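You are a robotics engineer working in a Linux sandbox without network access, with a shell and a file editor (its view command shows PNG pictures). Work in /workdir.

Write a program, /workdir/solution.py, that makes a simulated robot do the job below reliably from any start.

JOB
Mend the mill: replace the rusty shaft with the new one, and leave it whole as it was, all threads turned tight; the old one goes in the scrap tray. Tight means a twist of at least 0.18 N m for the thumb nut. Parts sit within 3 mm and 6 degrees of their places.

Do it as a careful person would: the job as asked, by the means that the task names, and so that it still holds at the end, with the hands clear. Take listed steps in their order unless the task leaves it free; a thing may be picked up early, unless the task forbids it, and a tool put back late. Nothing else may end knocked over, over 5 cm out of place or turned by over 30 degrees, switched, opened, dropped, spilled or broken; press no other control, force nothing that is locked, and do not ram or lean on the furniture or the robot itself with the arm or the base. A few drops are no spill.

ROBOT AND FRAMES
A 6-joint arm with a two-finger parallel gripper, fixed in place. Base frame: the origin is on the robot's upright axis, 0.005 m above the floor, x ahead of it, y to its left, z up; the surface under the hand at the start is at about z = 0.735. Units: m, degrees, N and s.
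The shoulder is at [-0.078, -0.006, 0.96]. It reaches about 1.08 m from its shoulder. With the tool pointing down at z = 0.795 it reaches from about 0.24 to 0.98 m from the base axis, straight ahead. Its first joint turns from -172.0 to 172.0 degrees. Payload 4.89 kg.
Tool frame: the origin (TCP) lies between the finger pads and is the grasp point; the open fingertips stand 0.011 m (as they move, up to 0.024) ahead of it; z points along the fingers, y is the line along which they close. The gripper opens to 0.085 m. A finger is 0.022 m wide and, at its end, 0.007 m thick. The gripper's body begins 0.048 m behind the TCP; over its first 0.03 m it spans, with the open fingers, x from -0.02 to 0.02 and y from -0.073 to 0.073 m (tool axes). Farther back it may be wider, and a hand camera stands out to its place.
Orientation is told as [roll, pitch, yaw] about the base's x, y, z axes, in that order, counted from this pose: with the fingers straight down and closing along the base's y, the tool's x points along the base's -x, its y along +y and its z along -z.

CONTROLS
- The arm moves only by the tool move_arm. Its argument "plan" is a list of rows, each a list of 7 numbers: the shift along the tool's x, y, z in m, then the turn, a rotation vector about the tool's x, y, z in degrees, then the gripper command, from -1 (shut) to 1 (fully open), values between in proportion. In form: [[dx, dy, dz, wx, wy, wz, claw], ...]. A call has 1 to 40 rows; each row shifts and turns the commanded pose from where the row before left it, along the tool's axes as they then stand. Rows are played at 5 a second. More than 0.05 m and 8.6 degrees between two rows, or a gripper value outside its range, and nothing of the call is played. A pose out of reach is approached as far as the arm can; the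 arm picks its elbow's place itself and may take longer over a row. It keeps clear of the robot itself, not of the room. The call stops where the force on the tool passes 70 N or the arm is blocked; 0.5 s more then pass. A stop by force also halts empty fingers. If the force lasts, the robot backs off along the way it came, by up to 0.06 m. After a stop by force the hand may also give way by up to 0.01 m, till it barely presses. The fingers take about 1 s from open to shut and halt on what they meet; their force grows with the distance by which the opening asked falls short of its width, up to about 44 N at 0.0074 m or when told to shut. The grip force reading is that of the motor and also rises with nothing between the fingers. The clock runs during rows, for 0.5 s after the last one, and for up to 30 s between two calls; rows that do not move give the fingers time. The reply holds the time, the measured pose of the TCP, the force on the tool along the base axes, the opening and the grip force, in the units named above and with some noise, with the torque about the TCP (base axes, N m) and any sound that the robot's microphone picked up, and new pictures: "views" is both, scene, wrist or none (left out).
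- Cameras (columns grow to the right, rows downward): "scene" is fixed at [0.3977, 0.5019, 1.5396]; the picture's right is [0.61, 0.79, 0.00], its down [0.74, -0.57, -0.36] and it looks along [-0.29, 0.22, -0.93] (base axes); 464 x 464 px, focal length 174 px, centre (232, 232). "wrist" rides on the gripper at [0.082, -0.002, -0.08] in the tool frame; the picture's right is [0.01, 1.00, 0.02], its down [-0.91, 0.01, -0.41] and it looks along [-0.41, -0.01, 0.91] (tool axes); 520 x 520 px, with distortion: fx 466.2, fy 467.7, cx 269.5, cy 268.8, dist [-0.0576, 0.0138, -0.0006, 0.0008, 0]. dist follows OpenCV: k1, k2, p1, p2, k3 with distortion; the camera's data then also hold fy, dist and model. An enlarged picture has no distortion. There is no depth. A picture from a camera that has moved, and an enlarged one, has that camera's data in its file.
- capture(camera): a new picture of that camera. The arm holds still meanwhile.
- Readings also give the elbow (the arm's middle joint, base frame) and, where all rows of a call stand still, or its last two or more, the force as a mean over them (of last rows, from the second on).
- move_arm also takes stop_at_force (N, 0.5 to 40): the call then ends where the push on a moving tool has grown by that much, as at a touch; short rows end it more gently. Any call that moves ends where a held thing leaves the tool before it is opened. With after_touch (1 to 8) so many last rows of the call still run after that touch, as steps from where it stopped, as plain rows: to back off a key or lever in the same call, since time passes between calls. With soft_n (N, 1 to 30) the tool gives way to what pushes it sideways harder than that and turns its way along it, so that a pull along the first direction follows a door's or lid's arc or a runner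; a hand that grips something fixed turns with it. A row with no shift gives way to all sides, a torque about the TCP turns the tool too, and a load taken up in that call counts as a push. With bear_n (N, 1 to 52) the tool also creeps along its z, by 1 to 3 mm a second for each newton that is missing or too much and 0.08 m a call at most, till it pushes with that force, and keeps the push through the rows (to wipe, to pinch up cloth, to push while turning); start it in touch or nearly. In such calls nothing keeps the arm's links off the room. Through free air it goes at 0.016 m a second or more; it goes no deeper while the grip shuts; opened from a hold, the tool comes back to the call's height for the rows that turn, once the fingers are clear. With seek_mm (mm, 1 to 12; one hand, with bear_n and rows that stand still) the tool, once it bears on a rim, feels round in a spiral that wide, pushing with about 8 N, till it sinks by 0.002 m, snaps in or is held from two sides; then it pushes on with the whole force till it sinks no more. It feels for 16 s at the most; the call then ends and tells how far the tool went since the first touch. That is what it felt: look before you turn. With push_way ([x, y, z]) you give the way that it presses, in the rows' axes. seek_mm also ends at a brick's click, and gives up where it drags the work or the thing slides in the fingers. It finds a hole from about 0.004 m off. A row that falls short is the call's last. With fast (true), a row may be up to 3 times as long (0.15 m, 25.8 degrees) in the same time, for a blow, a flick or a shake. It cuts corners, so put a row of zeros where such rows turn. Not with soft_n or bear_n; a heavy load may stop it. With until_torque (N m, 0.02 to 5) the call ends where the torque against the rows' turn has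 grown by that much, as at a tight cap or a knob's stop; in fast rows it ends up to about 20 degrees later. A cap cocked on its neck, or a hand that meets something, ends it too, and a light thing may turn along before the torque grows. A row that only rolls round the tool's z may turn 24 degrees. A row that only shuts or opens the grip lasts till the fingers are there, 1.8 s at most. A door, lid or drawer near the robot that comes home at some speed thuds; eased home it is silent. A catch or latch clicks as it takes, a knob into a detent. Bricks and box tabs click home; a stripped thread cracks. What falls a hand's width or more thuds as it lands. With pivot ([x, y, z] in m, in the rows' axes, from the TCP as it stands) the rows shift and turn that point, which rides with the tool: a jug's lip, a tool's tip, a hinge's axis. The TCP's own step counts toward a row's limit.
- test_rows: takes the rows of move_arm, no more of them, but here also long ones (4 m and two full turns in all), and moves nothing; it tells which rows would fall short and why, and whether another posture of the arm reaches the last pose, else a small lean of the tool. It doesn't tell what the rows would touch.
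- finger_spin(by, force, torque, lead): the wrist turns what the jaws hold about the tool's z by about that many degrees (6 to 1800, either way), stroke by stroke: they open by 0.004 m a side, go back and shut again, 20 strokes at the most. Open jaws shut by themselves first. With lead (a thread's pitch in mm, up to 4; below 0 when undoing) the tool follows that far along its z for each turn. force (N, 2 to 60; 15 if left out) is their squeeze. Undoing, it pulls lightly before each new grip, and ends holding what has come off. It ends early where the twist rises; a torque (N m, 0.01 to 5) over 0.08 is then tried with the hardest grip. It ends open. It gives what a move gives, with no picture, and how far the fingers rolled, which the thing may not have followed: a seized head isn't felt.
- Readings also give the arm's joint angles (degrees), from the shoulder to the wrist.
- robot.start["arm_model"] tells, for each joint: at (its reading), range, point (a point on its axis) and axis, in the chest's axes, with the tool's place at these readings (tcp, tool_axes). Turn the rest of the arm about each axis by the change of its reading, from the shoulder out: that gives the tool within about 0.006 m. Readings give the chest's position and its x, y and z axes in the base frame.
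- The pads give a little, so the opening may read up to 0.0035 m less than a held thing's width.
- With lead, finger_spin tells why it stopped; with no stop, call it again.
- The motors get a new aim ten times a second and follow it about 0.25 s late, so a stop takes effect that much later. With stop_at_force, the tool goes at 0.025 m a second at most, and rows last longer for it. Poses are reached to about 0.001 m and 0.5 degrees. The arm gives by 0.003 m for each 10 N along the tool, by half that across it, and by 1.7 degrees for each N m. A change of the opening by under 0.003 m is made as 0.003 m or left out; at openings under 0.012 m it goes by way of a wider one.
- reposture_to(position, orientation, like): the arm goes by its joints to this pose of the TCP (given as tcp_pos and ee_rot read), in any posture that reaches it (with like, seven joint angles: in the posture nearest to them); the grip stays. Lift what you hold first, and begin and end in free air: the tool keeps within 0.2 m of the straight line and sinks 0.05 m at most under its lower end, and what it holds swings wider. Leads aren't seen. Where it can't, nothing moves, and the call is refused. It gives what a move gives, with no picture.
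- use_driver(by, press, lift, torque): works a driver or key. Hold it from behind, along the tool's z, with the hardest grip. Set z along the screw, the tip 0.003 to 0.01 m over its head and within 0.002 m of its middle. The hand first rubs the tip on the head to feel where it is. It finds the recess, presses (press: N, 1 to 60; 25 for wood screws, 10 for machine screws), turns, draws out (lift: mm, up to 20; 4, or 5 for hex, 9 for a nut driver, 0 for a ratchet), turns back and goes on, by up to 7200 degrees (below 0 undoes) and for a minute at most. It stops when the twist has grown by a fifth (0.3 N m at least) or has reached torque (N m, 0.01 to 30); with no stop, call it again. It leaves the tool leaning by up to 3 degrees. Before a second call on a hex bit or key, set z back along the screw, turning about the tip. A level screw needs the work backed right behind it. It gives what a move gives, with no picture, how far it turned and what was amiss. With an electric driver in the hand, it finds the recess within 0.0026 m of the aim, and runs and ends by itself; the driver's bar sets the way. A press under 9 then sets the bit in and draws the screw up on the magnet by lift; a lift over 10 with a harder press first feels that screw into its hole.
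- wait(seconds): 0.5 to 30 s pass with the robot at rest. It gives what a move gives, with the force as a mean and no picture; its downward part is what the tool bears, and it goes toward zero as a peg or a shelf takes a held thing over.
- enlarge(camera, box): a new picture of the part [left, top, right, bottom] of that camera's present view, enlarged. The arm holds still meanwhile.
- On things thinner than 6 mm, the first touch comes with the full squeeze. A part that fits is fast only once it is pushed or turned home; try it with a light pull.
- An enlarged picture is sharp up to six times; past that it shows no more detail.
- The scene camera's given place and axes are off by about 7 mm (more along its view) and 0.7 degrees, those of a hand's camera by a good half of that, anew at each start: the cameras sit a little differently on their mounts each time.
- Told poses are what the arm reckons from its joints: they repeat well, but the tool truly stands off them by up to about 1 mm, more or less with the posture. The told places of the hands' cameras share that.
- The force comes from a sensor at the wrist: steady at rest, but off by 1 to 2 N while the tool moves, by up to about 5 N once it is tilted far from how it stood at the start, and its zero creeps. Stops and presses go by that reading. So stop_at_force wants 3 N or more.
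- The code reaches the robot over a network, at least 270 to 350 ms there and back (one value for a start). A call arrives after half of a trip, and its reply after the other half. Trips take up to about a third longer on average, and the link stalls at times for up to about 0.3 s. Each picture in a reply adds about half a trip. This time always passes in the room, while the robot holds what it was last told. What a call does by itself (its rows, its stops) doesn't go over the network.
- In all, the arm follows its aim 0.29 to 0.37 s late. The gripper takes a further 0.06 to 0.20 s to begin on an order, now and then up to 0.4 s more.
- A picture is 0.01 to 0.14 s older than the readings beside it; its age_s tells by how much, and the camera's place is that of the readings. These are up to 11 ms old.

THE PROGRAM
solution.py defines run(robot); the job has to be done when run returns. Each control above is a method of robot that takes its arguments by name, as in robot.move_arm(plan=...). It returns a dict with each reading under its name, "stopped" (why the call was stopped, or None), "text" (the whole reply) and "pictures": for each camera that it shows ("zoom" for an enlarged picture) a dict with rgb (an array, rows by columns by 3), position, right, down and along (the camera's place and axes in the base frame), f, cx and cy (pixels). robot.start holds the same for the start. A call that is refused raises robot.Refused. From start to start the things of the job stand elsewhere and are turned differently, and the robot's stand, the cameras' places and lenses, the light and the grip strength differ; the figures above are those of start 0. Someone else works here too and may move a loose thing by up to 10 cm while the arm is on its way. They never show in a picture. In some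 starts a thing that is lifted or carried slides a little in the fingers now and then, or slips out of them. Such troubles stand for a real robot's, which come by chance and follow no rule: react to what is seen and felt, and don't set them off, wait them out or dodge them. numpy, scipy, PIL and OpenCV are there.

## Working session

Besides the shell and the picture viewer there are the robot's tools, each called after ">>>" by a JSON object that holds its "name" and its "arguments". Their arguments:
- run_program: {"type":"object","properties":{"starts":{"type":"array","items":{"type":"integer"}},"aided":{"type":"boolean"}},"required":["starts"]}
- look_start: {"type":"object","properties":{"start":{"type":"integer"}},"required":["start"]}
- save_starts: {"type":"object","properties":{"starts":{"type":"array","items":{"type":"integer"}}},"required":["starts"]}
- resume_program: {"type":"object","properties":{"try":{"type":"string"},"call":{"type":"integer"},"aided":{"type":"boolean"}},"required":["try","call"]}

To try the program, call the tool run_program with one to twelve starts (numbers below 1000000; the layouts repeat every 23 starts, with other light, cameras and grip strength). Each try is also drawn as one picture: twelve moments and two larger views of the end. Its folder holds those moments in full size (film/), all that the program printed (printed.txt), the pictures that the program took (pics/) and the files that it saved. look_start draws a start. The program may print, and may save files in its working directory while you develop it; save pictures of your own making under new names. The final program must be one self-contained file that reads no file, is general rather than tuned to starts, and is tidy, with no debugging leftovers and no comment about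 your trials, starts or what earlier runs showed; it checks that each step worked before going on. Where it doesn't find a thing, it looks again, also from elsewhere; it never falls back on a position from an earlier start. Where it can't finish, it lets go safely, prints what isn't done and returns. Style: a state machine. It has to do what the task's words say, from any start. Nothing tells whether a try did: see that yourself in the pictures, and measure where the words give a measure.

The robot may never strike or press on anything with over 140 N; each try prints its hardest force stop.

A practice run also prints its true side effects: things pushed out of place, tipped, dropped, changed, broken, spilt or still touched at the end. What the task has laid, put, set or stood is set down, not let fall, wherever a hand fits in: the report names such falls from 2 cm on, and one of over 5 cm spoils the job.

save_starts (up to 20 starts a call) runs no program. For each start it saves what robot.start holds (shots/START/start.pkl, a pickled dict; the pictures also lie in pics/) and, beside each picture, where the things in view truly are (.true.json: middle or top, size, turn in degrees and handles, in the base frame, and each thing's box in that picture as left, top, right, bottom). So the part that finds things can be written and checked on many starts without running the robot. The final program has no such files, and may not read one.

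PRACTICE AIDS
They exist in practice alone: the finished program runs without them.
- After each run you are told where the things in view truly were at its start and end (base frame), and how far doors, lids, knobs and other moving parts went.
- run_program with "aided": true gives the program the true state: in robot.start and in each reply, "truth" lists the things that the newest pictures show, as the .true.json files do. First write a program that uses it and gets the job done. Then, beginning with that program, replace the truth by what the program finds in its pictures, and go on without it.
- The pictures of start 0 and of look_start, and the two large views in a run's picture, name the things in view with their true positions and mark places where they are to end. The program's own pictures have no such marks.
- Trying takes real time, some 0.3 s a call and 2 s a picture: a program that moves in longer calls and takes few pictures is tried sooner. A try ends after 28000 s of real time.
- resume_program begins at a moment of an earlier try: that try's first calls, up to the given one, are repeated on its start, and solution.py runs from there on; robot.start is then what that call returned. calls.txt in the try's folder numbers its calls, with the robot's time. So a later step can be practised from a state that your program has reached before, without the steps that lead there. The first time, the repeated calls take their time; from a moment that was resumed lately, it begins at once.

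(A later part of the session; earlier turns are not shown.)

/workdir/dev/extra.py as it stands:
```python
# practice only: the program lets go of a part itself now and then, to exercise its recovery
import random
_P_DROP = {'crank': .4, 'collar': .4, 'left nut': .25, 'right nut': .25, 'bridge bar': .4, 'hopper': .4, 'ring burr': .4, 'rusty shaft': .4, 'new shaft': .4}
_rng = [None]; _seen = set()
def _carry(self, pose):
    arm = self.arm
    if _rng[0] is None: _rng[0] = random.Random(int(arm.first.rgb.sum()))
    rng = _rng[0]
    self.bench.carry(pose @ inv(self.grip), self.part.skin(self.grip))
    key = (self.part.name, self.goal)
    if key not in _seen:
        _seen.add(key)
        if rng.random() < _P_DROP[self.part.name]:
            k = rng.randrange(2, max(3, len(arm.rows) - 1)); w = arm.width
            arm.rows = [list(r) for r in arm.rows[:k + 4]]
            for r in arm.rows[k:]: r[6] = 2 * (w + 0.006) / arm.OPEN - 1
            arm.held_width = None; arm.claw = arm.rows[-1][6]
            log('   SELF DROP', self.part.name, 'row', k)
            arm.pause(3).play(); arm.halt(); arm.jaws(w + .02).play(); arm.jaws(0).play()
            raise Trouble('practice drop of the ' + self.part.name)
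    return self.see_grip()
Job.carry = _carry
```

```bash
cd /workdir && ls && ls src dev && wc -l src/* && cat dev/build.sh
```

```text
dev
pics
runs
shots
solution.py
src
start0
dev:
base.py
build.sh
calib.pkl
calls.py
data.py
devtools.py
dims.py
drops.py
e1.py
e2.py
e3.py
e4.py
e5.py
e6.py
e7.py
e8.py
ed.py
extra.py
last.sh
layouts.py
lib.py
m.py
measure.py
refit.py
rests.py
slides.py
sum.sh
track.py

src:
10_geometry.py
20_solids.py
30_models.py
40_fitting.py
50_search.py
60_arm.py
70_bench.py
80_job.py
  101 src/10_geometry.py
  131 src/20_solids.py
  158 src/30_models.py
  154 src/40_fitting.py
   75 src/50_search.py
  195 src/60_arm.py
  379 src/70_bench.py
  698 src/80_job.py
 1891 total
#!/bin/sh
# build.sh [final | resume RUN CALL]: concatenate src into solution.py (with or without the logging lines)
cd /workdir
if [ "$1" = final ]; then cat src/*.py | grep -v '#DEV' > solution.py
else (cat src/*.py; cat dev/devtools.py; [ "$1" = resume ] && echo "RESUME = ('$2', $3)"; [ -f dev/extra.py ] && cat dev/extra.py) > solution.py; fi
python3 -c "import ast;ast.parse(open('/workdir/solution.py').read())" && wc -l solution.py
```

```bash
cd /workdir && cat src/10_geometry.py src/20_solids.py src/30_models.py
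```

```text
"""Mend the mill: take it apart, change the shaft, and build it up again.

Things are found by fitting outline models to the wrist camera's pictures. Poses are 4 x 4
matrices in the base frame (metres); the models are drawn in millimetres and scaled to the mill
that is seen.
"""
import itertools
from collections import Counter
from enum import Enum, auto
from functools import cached_property
from typing import NamedTuple

import cv2
import numpy as np
from scipy import ndimage
from scipy.spatial.transform import Rotation

MM = 0.001
UP = np.array([0.0, 0.0, 1.0])


# ---------------------------------------------------------------------------------- geometry

def shift(x=0.0, y=0.0, z=0.0):
    pose = np.eye(4)
    pose[:3, 3] = x, y, z
    return pose


def turn(x=0.0, y=0.0, z=0.0):
    """The pose turned by a rotation vector in degrees."""
    pose = np.eye(4)
    pose[:3, :3] = cv2.Rodrigues(np.radians([x, y, z], dtype=float))[0]
    return pose


def nudge(step):
    """The pose for a shift (m) followed by a rotation vector (degrees)."""
    return shift(*step[:3]) @ turn(*step[3:6])


def scaled(pose, factor):
    return pose @ np.diag([*np.broadcast_to(factor, 3), 1.0])


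def inv(pose):
    return np.linalg.inv(pose)


def apply(pose, points):
    return np.asarray(points, float) @ pose[:3, :3].T + pose[:3, 3]


def at(pose, position):
    """The same orientation at another position."""
    pose = pose.copy()
    pose[:3, 3] = position
    return pose


def rotvec(pose):
    return Rotation.from_matrix(pose[:3, :3]).as_rotvec(degrees=True)


def wrap(angle, period=360.0):
    return (angle + period / 2) % period - period / 2


def heading(vector):
    return float(np.degrees(np.arctan2(vector[1], vector[0])))


def tilt(pose):
    return float(np.degrees(np.arccos(np.clip(pose[2, 2], -1, 1))))


def apart(a, b):
    """The level distance between two poses."""
    return float(np.hypot(*(a[:2, 3] - b[:2, 3])))


def between(a, b, share):
    """The pose that share of the way from a to b, along a straight line."""
    return at(a @ turn(*(share * rotvec(inv(a) @ b))), a[:3, 3] + share * (b[:3, 3] - a[:3, 3]))


def down(yaw=0.0, lean=0.0):
    """The tool pointing down with its camera looking along yaw; lean swings the tips forward."""
    return turn(z=yaw) @ turn(y=180.0 - lean)


def tool_pose(reply):
    roll, pitch, yaw = reply["ee_rot"]
    return shift(*reply["tcp_pos"]) @ turn(z=yaw) @ turn(y=pitch) @ turn(x=roll) @ down()


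def finger_reach(width):
    """How far the fingertips stand ahead of the TCP at an opening."""
    return np.sqrt(0.05715 ** 2 - (width / 2 - 0.0055) ** 2) - 0.03295


# ------------------------------------------------------------------------------------ solids

def line_samples(a, b):
    """Rows of (point, direction) along a straight edge."""
    a, b = np.array(a, float), np.array(b, float)
    length = np.linalg.norm(b - a)
    share = np.linspace(0.15, 0.85, 4) if length < 12 else np.linspace(0.08, 0.92, 4 + int(length / 7.3))
    return np.c_[a + share[:, None] * (b - a), np.tile((b - a) / length, (len(share), 1))]


def circle_samples(radius, z, x=0.0):
    angle = np.linspace(0, 2 * np.pi, 16 + 4 * int(radius / 3.3), endpoint=False)
    c, s = np.cos(angle), np.sin(angle)
    return np.c_[x + radius * c, radius * s, z + 0 * c, -s, c, 0 * c]


def rectangle_samples(hx, hy, z, x=0.0):
    corners = [(x - hx, -hy, z), (x + hx, -hy, z), (x + hx, hy, z), (x - hx, hy, z)]
    return np.vstack([line_samples(corners[i - 1], corners[i]) for i in range(4)])


class Box:
    """A block with half sides hx and hy between two heights, centred at x."""

    def __init__(self, hx, hy, z0, z1, x=0.0, y=0.0, outline=True):
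        self.low, self.high = np.array([x - hx, y - hy, z0]), np.array([x + hx, y + hy, z1])
        self.sharp = np.zeros((0, 6))
        if outline:
            uprights = [line_samples((x + i * hx, j * hy, z0), (x + i * hx, j * hy, z1))
                        for i in (-1, 1) for j in (-1, 1)]
            self.sharp = np.vstack([rectangle_samples(hx, hy, z, x) for z in (z0, z1)] + uprights)
            self.sharp[:, 1] += y

    def edges(self, eye):
        return self.sharp

    def skin(self):
        return np.array(list(itertools.product(*np.linspace(self.low, self.high, 3).T)))

    def span(self, points, eye, margin):
        """Where the rays from the points to the eye enter and leave the bounds, as shares."""
        ray = eye - points
        ray[ray == 0] = 1e-9
        a, b = (self.low - margin - points) / ray, (self.high + margin - points) / ray
        return np.minimum(a, b).max(axis=1).clip(0), np.maximum(a, b).min(axis=1).clip(None, 1)

    def hides(self, points, eye):
        enter, leave = self.span(points, eye, -0.15)
        return enter < leave

    def distance(self, points):
        return np.linalg.norm(np.maximum(self.low - points, points - self.high).clip(0), axis=1)


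class Lathe(Box):
    """A turned part on an upright axis at x, given by its section's (radius, height) corners."""
    CELL = 0.25

    def __init__(self, section, rims=(), x=0.0):
        self.section, self.axis = np.array(section, float), np.array([x, 0.0, 0.0])
        self.radius = self.section[:, 0].max()
        z0, z1 = self.section[:, 1].min(), self.section[:, 1].max()
        super().__init__(self.radius, self.radius, z0, z1, x, outline=False)
        self.sharp = np.vstack([self.sharp] + [circle_samples(*section[i], x) for i in rims])
        cells = np.zeros((int((z1 - z0) / self.CELL) + 6, int(self.radius / self.CELL) + 4), np.uint8)
        corners = (self.section - [0, z0]) / self.CELL + [0, 2]
        cv2.fillPoly(cells, [np.round(corners).astype(np.int32)], 1)
        self.cells = cv2.erode(cells, np.ones((3, 3), np.uint8)).astype(bool)

    def skin(self):
        return np.vstack([circle_samples(r, z, self.axis[0])[:, :3] for r, z in self.section if r])

    def edges(self, eye):
        """The sharp rims and the outer faces' silhouettes as seen from the eye."""
        eye = eye - self.axis
        samples = [self.sharp]
        for (r0, z0), (r1, z1) in zip(self.section, self.section[1:]):
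            if z1 - z0 < 3:
                continue
            cosine = (r0 + (r1 - r0) * (eye[2] - z0) / (z1 - z0)) / (np.hypot(*eye[:2]) + 1e-9)
            if abs(cosine) < 0.95:
                for side in (-1, 1):
                    angle = np.arctan2(eye[1], eye[0]) + side * np.arccos(cosine)
                    out = np.array([np.cos(angle), np.sin(angle), 0.0])
                    samples.append(line_samples(self.axis + r0 * out + z0 * UP,
                                                self.axis + r1 * out + z1 * UP))
        return np.vstack(samples)

    def hides(self, points, eye):
        enter, leave = self.span(points, eye, 0.0)
        hidden = enter < leave
        if hidden.any():
            start = points[hidden]
            share = np.linspace(enter[hidden], leave[hidden], 8 + int(self.radius))[..., None]
            probe = start + share * (eye - start) - self.axis
            column = np.round(np.hypot(probe[..., 0], probe[..., 1]) / self.CELL).astype(int)
            row = np.round((probe[..., 2] - self.low[2]) / self.CELL).astype(int) + 2
            hidden[hidden] = self.cells[row, column.clip(0, self.cells.shape[1] - 1)].any(axis=0)
        return hidden

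    def distance(self, points):
        across = np.hypot(points[:, 0] - self.axis[0], points[:, 1]) - self.radius
        along = np.maximum(self.low[2] - points[:, 2], points[:, 2] - self.high[2])
        return np.hypot(across.clip(0), along.clip(0))


class Shape:
    """Solids and further marked edges (holes, chamfers) in one frame."""

    def __init__(self, *solids, marks=()):
        self.solids, self.marks = solids, list(marks)
        self.low = np.min([solid.low for solid in solids], axis=0)
        self.high = np.max([solid.high for solid in solids], axis=0)
        self.middle = (self.low + self.high) / 2
        self.radius = np.linalg.norm(self.high - self.middle)
        self.skin = np.vstack([solid.skin() for solid in solids])

    def edges(self, eye):
        return np.vstack([solid.edges(eye) for solid in self.solids] + self.marks)

    def hides(self, points, eye):
        ray, middle = points - eye, self.middle - eye
        hidden = (ray @ middle) ** 2 > (middle @ middle - self.radius ** 2) * (ray * ray).sum(axis=1)
        if hidden.any():
            hidden[hidden] = np.any([solid.hides(points[hidden], eye) for solid in self.solids], axis=0)
        return hidden

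    def distance(self, points):
        return np.min([solid.distance(points) for solid in self.solids], axis=0)


# ------------------------------------------------------------------------------------ models
# Each part has its origin on its axis at its foot. The frame has its origin on the table, its x
# along the bridge bar and its y towards the back.

POST_X = 55.45
POST = [(0, 73.5), (4.3, 73.5), (4.3, 132.6), (2.65, 133.6), (2.65, 160.6), (2, 161.4), (0, 161.4)]
PLATE = Box(69.9, 56.3, 60.8, 73.6)

FRAME = Shape(
    Box(83, 69, 0, 11, outline=False), Box(62, 52, 10, 60.8, outline=False),
    Box(6, 10, 28, 40, y=-62, outline=False), PLATE,
    Lathe([(32.2, 73.5), (32.2, 79.6), (28, 79.6), (26.8, 78.4), (26.8, 73.5)], [1, 2, 3]),
    Lathe(POST, [5], -POST_X), Lathe(POST, [5], POST_X), marks=[circle_samples(4.2, 73.6)])
SQUARE_END = Shape(Box(4.14, 4.14, 102, 116.8), marks=[rectangle_samples(3.0, 3.0, 118.4)])
SHAFT = Shape(
    Lathe([(0, 0), (2.7, 0), (2.7, 12.5), (0, 12.5)], [1]),
    Lathe([(0, 12.5), (18.3, 12.5), (18.3, 15), (7.7, 35.6), (0, 35.6)], [1, 3]),
    Lathe([(0, 35.6), (5.76, 35.6), (5.76, 101.8), (0, 101.8)], [2]),
    Lathe([(0, 101.6), (5.0, 101.6), (5.0, 116.6), (3.6, 118.2), (0, 118.2)], [3]))
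RING = Shape(Lathe([(20, 0), (26.15, 0), (26.15, 22.2), (20.25, 23.15), (16.5, 9.5)], range(5)))
HOPPER = Shape(Lathe(
    [(27.3, 0), (29.7, 0), (29.7, 11.7), (44.65, 35.2), (44.65, 46.8), (42.35, 46.7), (42.5, 35.5),
     (27, 11.7), (20.2, 8.5), (27.3, 8)], range(1, 9)))
BAR = Shape(Box(67.85, 11.6, 0.2, 8.5), marks=[
    circle_samples(6.4, 8.5), circle_samples(3.55, 8.5, -POST_X), circle_samples(3.55, 8.5, POST_X)])
NUT = Shape(Lathe([(3, 0), (5.5, 0), (5.5, 4.9), (12.2, 4.9), (12.2, 13.7), (3.15, 13.8)], [1, 3, 4, 5]))
COLLAR = Shape(Lathe([(6.45, 0.7), (10.5, 0.3), (10.5, 19), (6.45, 18.6)], range(4)))
CRANK = Shape(
    Box(10.55, 10.55, 0.2, 12.4), Box(35.3, 6.3, 5.8, 11.6, x=45.3),
    Lathe([(0, 11.6), (7, 11.6), (11.3, 21.8), (11.3, 31.8), (8.8, 42.2), (0, 42.2)], [4], 73.2),
    marks=[rectangle_samples(4.3, 4.3, 12.5)])
TRAY = Shape(
    Box(80, 54, 0, 3, outline=False),
    *[Box(1.5, 54, 0, 34, x=x, outline=False) for x in (-78.5, 78.5)],
    *[Box(80, 1.5, 0, 34, y=y, outline=False) for y in (-52.5, 52.5)],
    marks=[rectangle_samples(80, 54, 0), rectangle_samples(83, 57, 35)])
BLOCK = Shape(Box(34, 34, 0, 29.5))
FINGER = Shape(
    Box(11, 3.3, -38, 0, y=3.7, outline=False), Box(10, 5, -38, -6, y=11, outline=False),
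    Box(15, 16, -58, -30, y=20, outline=False), Box(20, 25, -90, -50, y=15, outline=False),
    marks=[line_samples((-11, 0.4, -8), (-11, 0.4, -30)), line_samples((7, 0.15, 0), (-7, 0.15, 0)),
           line_samples((11, 1.5, 0), (11, 6, 0)), line_samples((11, 7, -2), (11, 7, -26))])


class Grasp(NamedTuple):
    """A hold on a part, in the part's frame (mm and degrees)."""
    point: tuple        # what lies between the pads
    width: float
    gap: float          # the opening on the way there
    yaw: float = 0.0
    lean: float = 0.0
    depth: float = 0.0  # how far the point lies behind the fingertips
    tip: float = 0.0    # how far the part is tipped when it is put down from this hold

    def tool(self, size):
        """The tool's pose in the part's frame."""
        back = finger_reach(self.width * size) - self.depth * MM
        return shift(*np.multiply(self.point, size)) @ down(self.yaw, self.lean) @ shift(z=-back)


class Kind(NamedTuple):
    """What is known about a sort of thing."""
    shape: Shape
    grasps: tuple = ()    # holds that suit the mill, the best first
    righting: tuple = ()  # holds for turning it back when it has fallen over
    rests: tuple = ()     # rotation vectors of the ways it may lie, other than upright
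    period: int = 0       # the least turn about its axis that leaves it the same; 0 if it is round
    entry: float = 0.0    # how far over its seat it first meets another part (mm)
    catch: float = 0.0    # and where it last can catch on one


def grasps(point, width, gap, yaws=(0,), leans=(0,), depth=0.0, tip=0.0):
    return [Grasp(point, width, gap, yaw, lean, depth, np.sign(lean) * tip)
            for yaw in yaws for lean in leans]


FRONT = (90, 70, 110)
ASLANT, ACROSS = (40, -50, 45, -45), (90, -90)
ON_SIDE, UPSIDE_DOWN = (0, 90, 0), (0, 180, 0)

RUSTY_SHAFT_KIND = Kind(
    SHAFT, grasps((0, 0, 60), 11.5, 28, FRONT, (60, 52), 5, tip=97.5),
    [hold for z, gap in ((55, 28), (72, 21), (92, 21)) for hold in
     grasps((0, 0, z), 11.5, gap, leans=(97, -97, 75, -75, 120, -120), depth=5, tip=97.5)],
    [(0, 97.5, 0)], entry=12, catch=12)
NEW_SHAFT_KIND = RUSTY_SHAFT_KIND._replace(
    grasps=grasps((0, 0, 94), 11.5, 28, (90,), (25, 12, 0, 38), 12)
    + grasps((0, 0, 94), 11.5, 28, (90,), (55,), 12, tip=97.5) + RUSTY_SHAFT_KIND.grasps)
RING_KIND = Kind(
    RING, grasps((0, 0, 21), 51.8, 66, (90, 80, 100), (35,), 8),
    grasps((0, 0, 15), 51.8, 66, leans=(0, *ASLANT), depth=6)
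    + grasps((0, 0, 11), 51.8, 66, leans=ACROSS, depth=8, tip=90),
    [ON_SIDE], entry=14, catch=4.5)
HOPPER_KIND = Kind(
    HOPPER, grasps((0, -42.4, 38.2), 4.3, 11.5, (0, 180)),
    grasps((0, -43, 42), 4.3, 16, leans=(33, -33), depth=2)
    + grasps((0, 0, 4), 59.4, 72, leans=(67, -67), depth=6, tip=66.7)
    + grasps((0, 0, 1), 59.4, 72, leans=(128, -138), depth=3, tip=85),
    [(0, 66.7, 0), UPSIDE_DOWN], entry=10, catch=7.5)
BAR_KIND = Kind(
    BAR, grasps((0, 0, 1.8), 23.2, 38, (0, 180)),
    [hold for x in (-40, 40) for hold in grasps((x, 0, 1.8), 23.2, 34, (0, 180))],
    [(90, 0, 0)], period=180, entry=44, catch=25)
NUT_KIND = Kind(
    NUT, grasps((0, 0, 3.8), 24.4, 35, FRONT),
    grasps((0, 0, 10.5), 24.4, 35, leans=(20, -20, *ASLANT), depth=2.5)
    + grasps((0, 0, 9), 24.4, 35, leans=ACROSS, depth=6, tip=90)
    + grasps((0, 0, 0.5), 24.4, 35, leans=(130,), depth=6.2, tip=90)
    + grasps((0, 0, 1.7), 24.4, 35, leans=(-140,), depth=5.4, tip=90),
    [ON_SIDE, UPSIDE_DOWN, (0, 36, 0)], entry=17, catch=16)
COLLAR_KIND = Kind(
    COLLAR, grasps((0, 0, 5), 20.9, 34, FRONT),
    grasps((0, 0, 11.5), 20.9, 32, leans=(20, -20, *ASLANT), depth=1.5)
    + grasps((0, 0, 9.5), 20.9, 32, leans=ACROSS, depth=5, tip=90),
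    [ON_SIDE], entry=35, catch=18)
CRANK_KIND = Kind(
    CRANK, grasps((0, 0, 2.8), 21.6, 36, (0, 180)),
    grasps((73.2, 0, 28), 22.6, 34, (90, -90), (0, *ASLANT), 2)
    + grasps((73.2, 0, 27), 22.6, 34, (90, -90), ACROSS, 6, tip=90),
    [(90, 0, 0), (-90, 0, 0)], period=360, entry=15.5, catch=15)
HUB_PRESSES = grasps((0, 0, 12.4), 12.5, 12.5, (0, 180))
ON_SHAFT = (BAR_KIND, COLLAR_KIND, CRANK_KIND)

# The parts from the bottom up, with their seats in the frame. The crank sags on the shaft.
STACK = (
    ("rusty shaft", RUSTY_SHAFT_KIND, shift(z=61.8)),
    ("ring burr", RING_KIND, shift(z=74.1)),
    ("hopper", HOPPER_KIND, shift(z=89.55)),
    ("bridge bar", BAR_KIND, shift(z=136.2)),
    ("left nut", NUT_KIND, shift(-POST_X, z=145.1)),
    ("right nut", NUT_KIND, shift(POST_X, z=145.1)),
    ("collar", COLLAR_KIND, shift(z=145.1)),
    ("crank", CRANK_KIND, shift(z=164.7) @ turn(y=2.8)),
)


def whole_mill(pose):
    """The bodies of the assembled mill."""
    return [(FRAME, pose)] + [(kind.shape, pose @ seat) for _, kind, seat in STACK]


def hand_points(width):
    """Points all over the hand, its camera and the wrist, in the tool frame."""
    def block(xs, ys, zs):
        return np.array(list(itertools.product(xs, ys, zs)))

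    tip, inner = finger_reach(width), width / 2
    finger = np.vstack([block((-half, 0, half), (inner, inner + thick), [tip - back])
                        for back, half, thick in ((0, 0.011, 0.007), (0.012, 0.011, 0.013),
                                                  (0.028, 0.011, 0.018), (0.046, 0.014, 0.031))]
                       + [block((-0.019, 0.019), (0.02, 0.04, 0.058 + inner / 3), (-0.05, -0.065))])
    ring = np.radians(np.arange(0, 360, 30))
    body = [np.c_[r * np.cos(ring), r * np.sin(ring), np.full(12, z)]
            for r, z in ((0.04, -0.08), (0.04, -0.11), (0.045, -0.15), (0.06, -0.2), (0.08, -0.25))]
    camera = block((-0.072, -0.055, 0.05, 0.066, 0.098), (-0.016, 0, 0.016), (-0.07, -0.11))
    return np.vstack([finger, finger * [1, -1, 1], *body, camera])
```

```bash
cd /workdir && cat src/40_fitting.py src/50_search.py src/60_arm.py
```

```text
# ----------------------------------------------------------------------------------- fitting

def camera_pose(picture):
    pose = np.eye(4)
    pose[:3] = np.array([picture[key] for key in ("right", "down", "along", "position")]).T
    return pose


class View:
    """A picture from the wrist camera with the pose and opening of the hand that took it.

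    mount is the small correction, in the tool frame, of the camera's told place; held lists the
    bodies in the hand.
    """

    def __init__(self, picture, tool, width, mount):
        self.rgb, self.tool, self.width = picture["rgb"], tool, width
        self.told = inv(tool) @ camera_pose(picture)
        self.focal = np.array([picture["f"], picture.get("fy", picture["f"])])
        self.centre = np.array([picture["cx"], picture["cy"]]) - 0.5
        self.lens = picture.get("dist", np.zeros(5))
        self.size = np.array(self.rgb.shape[1::-1])
        self.tone = np.log(cv2.GaussianBlur(self.rgb.astype(np.float32), (0, 0), 0.7) + 20)
        self.held = []
        self.remount(mount)

    def remount(self, mount):
        self.camera = self.tool @ mount @ self.told
        self.inward = inv(self.camera)
        self.eye = self.camera[:3, 3]

    def project(self, points):
        local = apply(self.inward, points)
        x, y = np.moveaxis((local[..., :2] / local[..., 2:].clip(1e-3)).clip(-1.5, 1.5), -1, 0)
        k1, k2, p1, p2, k3 = self.lens
        r2 = x * x + y * y
        swell = 1 + r2 * (k1 + r2 * (k2 + r2 * k3))
        bent = np.stack([x * swell + 2 * p1 * x * y + p2 * (r2 + 2 * x * x),
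                         y * swell + 2 * p2 * x * y + p1 * (r2 + 2 * y * y)], axis=-1)
        return bent * self.focal + self.centre

    def hand(self):
        """The two fingers as (shape, pose) bodies."""
        finger = shift(0, min(self.width, 0.085) / 2, finger_reach(self.width))
        return [(FINGER, scaled(self.tool @ turn(z=side) @ finger, MM)) for side in (0, 180)]

    def sees(self, points, bodies):
        """Which points lie in the picture, hidden by neither the bodies nor the hand."""
        pixels = self.project(points)
        seen = np.all((pixels > 3) & (pixels < self.size - 4), axis=1)
        for shape, pose in self.hand() + self.held + list(bodies):
            inward = inv(pose)
            seen[seen] = ~shape.hides(apply(inward, points[seen]), apply(inward, self.eye))
        return seen

    def outline(self, shape, pose, bodies):
        """A body's visible edge samples: model points, pixels and the pixels' normals."""
        samples = shape.edges(apply(inv(pose), self.eye))
        samples = samples[self.sees(apply(pose, samples[:, :3]), bodies)]
        pixels = self.project(apply(pose, samples[:, :3]))
        along = self.project(apply(pose, samples[:, :3] + 0.1 * samples[:, 3:])) - pixels
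        along /= np.linalg.norm(along, axis=1, keepdims=True) + 1e-12
        return samples[:, :3], pixels, along[:, ::-1] * [1, -1]

    def steps(self, pixels, normals, reach):
        """The colour steps across each edge sample: their offsets (px) and strengths (0 to 1)."""
        offsets = np.arange(-reach - 1.5, reach + 1.6, 0.5)
        across = pixels[:, None] + offsets[:, None] * normals[:, None]
        along = normals[:, None, ::-1] * [1, -1]
        profile = np.mean([sample(self.tone, across + k * along) for k in (-1.5, 0, 1.5)], axis=0)
        level = np.exp(profile)
        slope = np.linalg.norm(level[:, 4:] - level[:, :-4], axis=2)
        before, middle, after = slope[:, :-2], slope[:, 1:-1], slope[:, 2:]
        peak = (middle > before) & (middle >= after)
        fine = 0.25 * (before - after) / np.minimum(before - 2 * middle + after, -1e-9)
        energy = ((profile[:, 5:-1] - profile[:, 1:-5]) ** 2).sum(axis=2)
        return offsets[3:-3] + fine * peak, peak * energy / (energy + 0.06 ** 2)

    @cached_property
    def evidence(self):
        """For eight directions, how much each pixel speaks for an edge there (log odds)."""
        dx, dy = (cv2.Sobel(self.tone, cv2.CV_32F, *order, scale=1 / 8) for order in ((1, 0), (0, 1)))
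        xx, xy, yy = (cv2.GaussianBlur((a * b).sum(axis=2), (0, 0), 1.0)
                      for a, b in ((dx, dx), (dx, dy), (dy, dy)))
        floor = 0.02 ** 2 + 2 * np.median(xx + yy)
        odds = []
        for angle in np.arange(8) * np.pi / 8:
            c, s = float(np.cos(angle)), float(np.sin(angle))
            energy = (4 * (c * c * xx + 2 * c * s * xy + s * s * yy) - 3 * (xx + yy)).clip(0)
            edge = cv2.dilate(energy / (energy + floor), np.ones((3, 3), np.uint8))
            usual = cv2.blur(edge, (61, 61)).clip(0.1, 0.65)
            odds.append(edge * np.log(0.7 / usual) + (1 - edge) * np.log(0.3 / (1 - usual)))
        return np.array(odds, np.float16)

    @cached_property
    def contrast(self):
        """The picture's tones less that of the table, the prevailing warm colour."""
        tones = self.tone[::8, ::8].reshape(-1, 3)
        warmth = tones[:, 0] - tones[:, 2]
        return self.tone - np.median(tones[warmth >= min(0.25, np.median(warmth))], axis=0)


def sample(image, pixels):
    pixels = pixels.astype(np.float32)
    return cv2.remap(image, pixels[..., 0], pixels[..., 1], cv2.INTER_LINEAR,
                     borderMode=cv2.BORDER_REPLICATE)


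def fit(views, model, spread, others=(), blur=(4.0, 2.5, 1.5, 1.0, 1.0), start=0.0):
    """Fits a model's edges to the views, from coarse to fine.

    model(x, view) gives the (shape, pose) bodies for the parameters x, which are expected within
    spread of zero. Returns x and the share of the visible edges that the pictures bear out.
    """
    spread = np.asarray(spread, float)
    free = np.flatnonzero(spread)
    x, support = start + np.zeros(len(spread)), 0.0
    for width in blur:
        slopes, offsets, strengths = [], [], []
        for view in views:
            bodies = model(x, view)
            outlines = [view.outline(shape, pose, bodies + list(others)) for shape, pose in bodies]
            pixels, normals = (np.vstack([outline[k] for outline in outlines]) for k in (1, 2))
            if not len(pixels):
                continue
            slope = []
            for i in free:
                moved = model(x + 0.01 * spread[i] * np.eye(len(x))[i], view)
                points = np.vstack([apply(body[1], line[0]) for body, line in zip(moved, outlines)])
                slope.append(((view.project(points) - pixels) * normals).sum(axis=1) / 0.01)
            offset, strength = view.steps(pixels, normals, np.ceil(2.5 * width))
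            slopes.append(np.array(slope).T)
            offsets.append(offset)
            strengths.append(strength)
        if sum(map(len, slopes)) < 12:
            return x, 0.0
        step, support = settle(np.vstack(slopes), np.vstack(offsets), np.vstack(strengths),
                               x[free] / spread[free], width)
        x[free] += step * spread[free]
    return x, support


def settle(slope, offset, strength, strain, width):
    """The parameter step that best lays edge samples on nearby colour steps, and its support."""
    step = np.zeros(len(strain))
    for _ in range(8):
        near = strength * np.exp(-0.5 * ((offset - (slope @ step)[:, None]) / width) ** 2)
        total = near.sum(axis=1) + 1e-9
        target = (near * offset).sum(axis=1) / total
        weighted = slope.T * (total / (total + 0.3) / width ** 2)
        step = np.linalg.solve(weighted @ slope + np.eye(len(step)), weighted @ target - strain)
    return step, float(near.max(axis=1).mean())


# ------------------------------------------------------------------------------------ search

def green(view):
    red, green_, blue = np.moveaxis(view.tone, -1, 0)
    return ((green_ - red) / 0.2).clip(0, 1) * ((green_ - blue + 0.05) / 0.15).clip(0, 1)


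def dark(view):
    red, _, blue = np.moveaxis(view.contrast, -1, 0)
    return (-red / 0.4).clip(0, 1) * ((blue - red) / 0.3).clip(0, 1)


def unlike_table(view):
    light = view.contrast.mean(axis=2)
    odd = (view.contrast.var(axis=2) / 0.07 ** 2 + (light / 0.45) ** 2) ** 2
    return odd / (odd + 1)


def best_first(scored):
    return sorted(scored, key=lambda item: -item[0])


def level_grid(centre, radius, cell):
    side = np.arange(-round(radius / cell), round(radius / cell) + 1) * cell
    return np.stack(np.meshgrid(side, side, [0.0], indexing="ij"), axis=-1)[:, :, 0] + centre


def tint_map(views, tint, grid, bodies):
    """A tint's mean over the views at the grid's points, and how many views show each."""
    total, count = np.zeros((2, *grid.shape[:2]))
    for view in views:
        seen = view.sees(grid.reshape(-1, 3), bodies).reshape(count.shape)
        total += seen * sample(tint(view), view.project(grid))
        count += seen
    return total / (count + 0.2), count


def blobs(views, tint, size, centre, radius, bodies, surround=1.0):
    """Yields the middles of tinted patches of about that size, the clearest first.

    surround weighs how much the same tint nearby counts against a patch.
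    """
    cell = max(0.004, size / 8)
    grid = level_grid(centre, radius, cell)
    level, _ = tint_map(views, tint, grid, bodies)
    level = (ndimage.gaussian_filter(level, 0.3 * size / cell)
             - surround * ndimage.gaussian_filter(level, 0.9 * size / cell))
    while level.max() > 0.01:
        spot = grid[np.unravel_index(level.argmax(), level.shape)]
        level[np.linalg.norm(grid - spot, axis=2) < max(0.02, size / 2)] = 0
        yield spot


def odds(views, shape, pose, bodies, offsets=np.zeros((1, 3))):
    """How much the views speak for the shape at the pose, shifted by each of the offsets."""
    total = np.zeros(len(offsets))
    for view in views:
        points, _, normals = view.outline(shape, pose, [(shape, pose), *bodies])
        way = np.round(np.arctan2(normals[:, 1], normals[:, 0]) * 8 / np.pi).astype(int) % 8
        pixels = view.project(apply(pose, points) + offsets[:, None])
        pixels = np.round(pixels).astype(int).clip(0, view.size - 1)
        total += view.evidence[way, pixels[..., 1], pixels[..., 0]].sum(axis=1, dtype=float)
    return total


def best_shifts(views, shape, poses, bodies, radius, count, plane=np.eye(4)):
    """The poses, each shifted in a plane to where it matches best; the best count of them."""
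    offsets = level_grid(np.zeros(3), radius, min(radius / 9, 0.003)).reshape(-1, 3) @ plane[:3, :3].T
    found = []
    for pose in poses:
        score = odds(views, shape, pose, bodies, offsets)
        found.append((score.max(), shift(*offsets[score.argmax()]) @ pose))
    return [pose for _, pose in best_first(found)[:count]]


# --------------------------------------------------------------------------------------- arm

class Trouble(Exception):
    """A step did not work as it should."""


class OutOfReach(Trouble):
    """The arm fell short of a pose."""


class Arm:
    """Moves the hand through poses in the base frame and takes pictures with its camera.

    The methods line, roll, jaws and pause queue rows; play sends them.
    """
    OPEN = 0.085
    UPPER_ARM, FOREARM, WRIST_OFFSET, WRIST, HAND = 0.425, 0.392, 0.134, 0.1, 0.242

    def __init__(self, robot):
        self.robot, self.reply = robot, robot.start
        self.aim, self.claw, self.rows = self.pose, 2 * min(self.width / self.OPEN, 1) - 1, []
        self.shoulder = np.add(robot.start["chest position"], robot.start["arm_model"]["point"][0])
        self.mount = np.eye(4)
        self.first = View(robot.start["pictures"]["wrist"], self.pose, self.width, self.mount)
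        self.held_width = None

    @property
    def pose(self):
        return tool_pose(self.reply)

    @property
    def width(self):
        return self.reply["gripper_width"]

    @property
    def wrist(self):
        return self.reply["joint angles"][-1]

    def polar(self, pose):
        """A tool pose's bearing and distance from the first joint, and its yaw off that bearing."""
        out = pose[:2, 3] - self.shoulder[:2]
        bearing = heading(out)
        return bearing, np.hypot(*out), wrap(heading(pose[:, 1]) - 80 - bearing) - 10

    def bearing(self, point):
        return heading(np.subtract(point[:2], self.shoulder[:2]))

    def posture(self, pose):
        """For a tool pose, how far the upper arm leans forward, and how much the arm is stretched."""
        wrist = apply(pose, [0, 0, -self.HAND]) - self.shoulder
        aside = np.degrees(np.arcsin(min(1.0, self.WRIST_OFFSET / np.hypot(*wrist[:2]))))
        out = turn(z=heading(wrist) - aside)[:3, 0]
        link = np.array([-pose[2, 2], pose[:3, 2] @ out])
        end = np.array([wrist @ out, wrist[2]]) - self.WRIST * link / np.linalg.norm(link)
        span = np.linalg.norm(end)
        cosine = (self.UPPER_ARM ** 2 + span ** 2 - self.FOREARM ** 2) / (2 * self.UPPER_ARM * span)
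        lean = np.degrees(np.arctan2(*end) - np.arccos(min(1.0, cosine)))
        return lean, span / (self.UPPER_ARM + self.FOREARM)

    def reaches(self, pose):
        lean, stretch = self.posture(pose)
        return lean > -10 and stretch < 0.985 and abs(self.polar(pose)[2]) < 165 and pose[2, 2] < -0.4

    def within_reach(self, pose):
        """The pose, moved out if the upper arm would meet the robot's body, or in if it is too far."""
        step = shift(*apply(turn(z=self.polar(pose)[0]), [0.005, 0, 0]))
        for _ in range(40):
            lean, stretch = self.posture(pose)
            if lean > -11 and stretch < 0.99:
                break
            pose = (step if stretch < 0.99 else inv(step)) @ pose
        return pose

    def row(self, pose):
        """Queues one row to a pose. The robot reads rows to 0.1 mm and 0.01 degrees."""
        move = inv(self.aim) @ pose
        step = [*np.round(move[:3, 3], 4), *np.round(rotvec(move), 2)]
        self.rows.append([*step, self.claw])
        self.aim = self.aim @ nudge(step)

    def line(self, pose, step=0.04):
        start, move = self.aim, inv(self.aim) @ pose
        count = int(max(np.linalg.norm(move[:3, 3]) / step, np.linalg.norm(rotvec(move)) / 8.4)) + 1
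        for share in np.arange(1, count + 1) / count:
            self.row(between(start, pose, share))
        return self

    def rise(self, height, step=0.04):
        return self.line(shift(z=height) @ self.aim, step)

    def roll(self, angle, advance=0.0):
        start, count = self.aim, int(abs(angle) / 23.9) + 1
        for share in np.arange(1, count + 1) / count:
            self.row(start @ shift(z=share * advance) @ turn(z=share * angle))
        return self

    def jaws(self, width):
        self.claw = 2 * width / self.OPEN - 1
        return self.pause(1)

    def pause(self, count=2):
        self.rows += [[0, 0, 0, 0, 0, 0, self.claw]] * count
        return self

    def arc(self, goal, step=0.035):
        """Poses from the present one to the goal that swing round the first joint."""
        def frame(bearing, distance, yaw, z):
            return shift(*self.shoulder[:2], z) @ turn(z=bearing) @ shift(distance) @ turn(z=yaw)

        a, b = (np.array([*self.polar(pose), pose[2, 3]]) for pose in (self.aim, goal))
        leans = inv(frame(*a)) @ self.aim, inv(frame(*b)) @ goal
        swing, out, yaw, _ = b - a
        length = np.hypot(np.radians(swing) * max(a[1], b[1]), out)
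        angle = np.hypot(swing + yaw, np.linalg.norm(rotvec(inv(leans[0]) @ leans[1])))
        return [frame(*(a + share * (b - a))) @ between(*leans, share)
                for share in np.linspace(0, 1, int(max(length / step, angle / 8)) + 2)]

    def play(self, views="none", **options):
        """Plays the queued rows. Tells whether one of the stops in options ended them."""
        rows, self.rows = np.array(self.rows, float).tolist(), []
        for first in range(0, len(rows), 40):
            last = first + 40 >= len(rows)
            self.reply = self.robot.move_arm(plan=rows[first:first + 40], **options,
                                             views=views if last else "none")
            stopped = self.reply["stopped"] or ""
            short = "out of reach" in self.reply["text"]
            if stopped or short: "as much as" in stopped or log("   stop:", stopped[:90] or "OUT OF REACH", self.reply["tcp_pos"], self.reply["wrist_force"])  #DEV
            if "as much as" in stopped:
                self.aim = at(self.aim, [*self.aim[:2, 3], self.pose[2, 3]])
            elif stopped or short:
                self.aim = self.pose
            if self.held_width and ("left the tool" in stopped or self.width < self.held_width / 4):
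                self.held_width = None
                raise Trouble("the part left the fingers")
            if stopped and not options:
                raise Trouble(stopped)
            if stopped:
                return True
            if short:
                raise OutOfReach("a pose is out of reach")
        return False

    def halt(self):
        """Forgets the queued rows."""
        self.rows, self.aim = [], self.pose

    def spin(self, angle, pitch, torque):
        """Turns what is between the jaws; tells whether the torque was reached."""
        self.reply = self.robot.finger_spin(by=angle, lead=pitch, force=30, torque=torque)
        self.aim = self.pose
        log("   spin", self.reply["fingers rolled"], (self.reply["stopped"] or "")[:60], self.reply["time_s"])  #DEV
        return "torque asked for" in (self.reply["stopped"] or "")

    def trim(self):
        """In free air, takes out what the hand stands off its aim."""
        for _ in range(2):
            goal, off = self.aim, inv(self.pose) @ self.aim
            if np.abs(off[:3, 3]).max() < 0.0008 and np.abs(rotvec(off)).max() < 0.5:
                return
            log("   trim", off[:3, 3] * 1000, rotvec(off))  #DEV
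            self.aim = self.pose
            self.line(goal).pause().play()

    def lower(self, z, force=4.0, step=0.002):
        """Feels straight down towards a height; tells whether the hand met something."""
        return self.rise(z - self.aim[2, 3], step).play(stop_at_force=force)

    def viewpoint(self, target, distance, yaw, lean):
        """The tool pose that has the target in the middle of the picture."""
        pose = down(yaw, lean)
        return at(pose, target - apply(pose @ self.first.told, [0, 0, distance]))

    def look(self):
        """Plays the queued rows, comes to rest and takes a picture."""
        self.pause().play(views="wrist")
        pictures = self.reply["pictures"] or self.robot.capture(camera="wrist")["pictures"]
        return View(pictures["wrist"], self.pose, self.width, self.mount)

    def glance(self):
        """Like look, but content with as far as the arm gets."""
        try:
            return self.look()
        except OutOfReach:
            return self.look()

    def zoom(self, point, radius):
        """An enlarged picture of the surroundings of a point."""
        local = apply(inv(self.pose @ self.mount @ self.first.told), point)
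        half = int(np.clip(self.first.focal[0] * radius / local[2], 44, 200))
        middle = self.first.centre + self.first.focal * local[:2] / local[2]
        u, v = middle.clip(half, self.first.size - half).astype(int).tolist()
        reply = self.robot.enlarge(camera="wrist", box=[u - half, v - half, u + half, v + half])
        return View(reply["pictures"]["zoom"], self.pose, self.width, self.mount)
```

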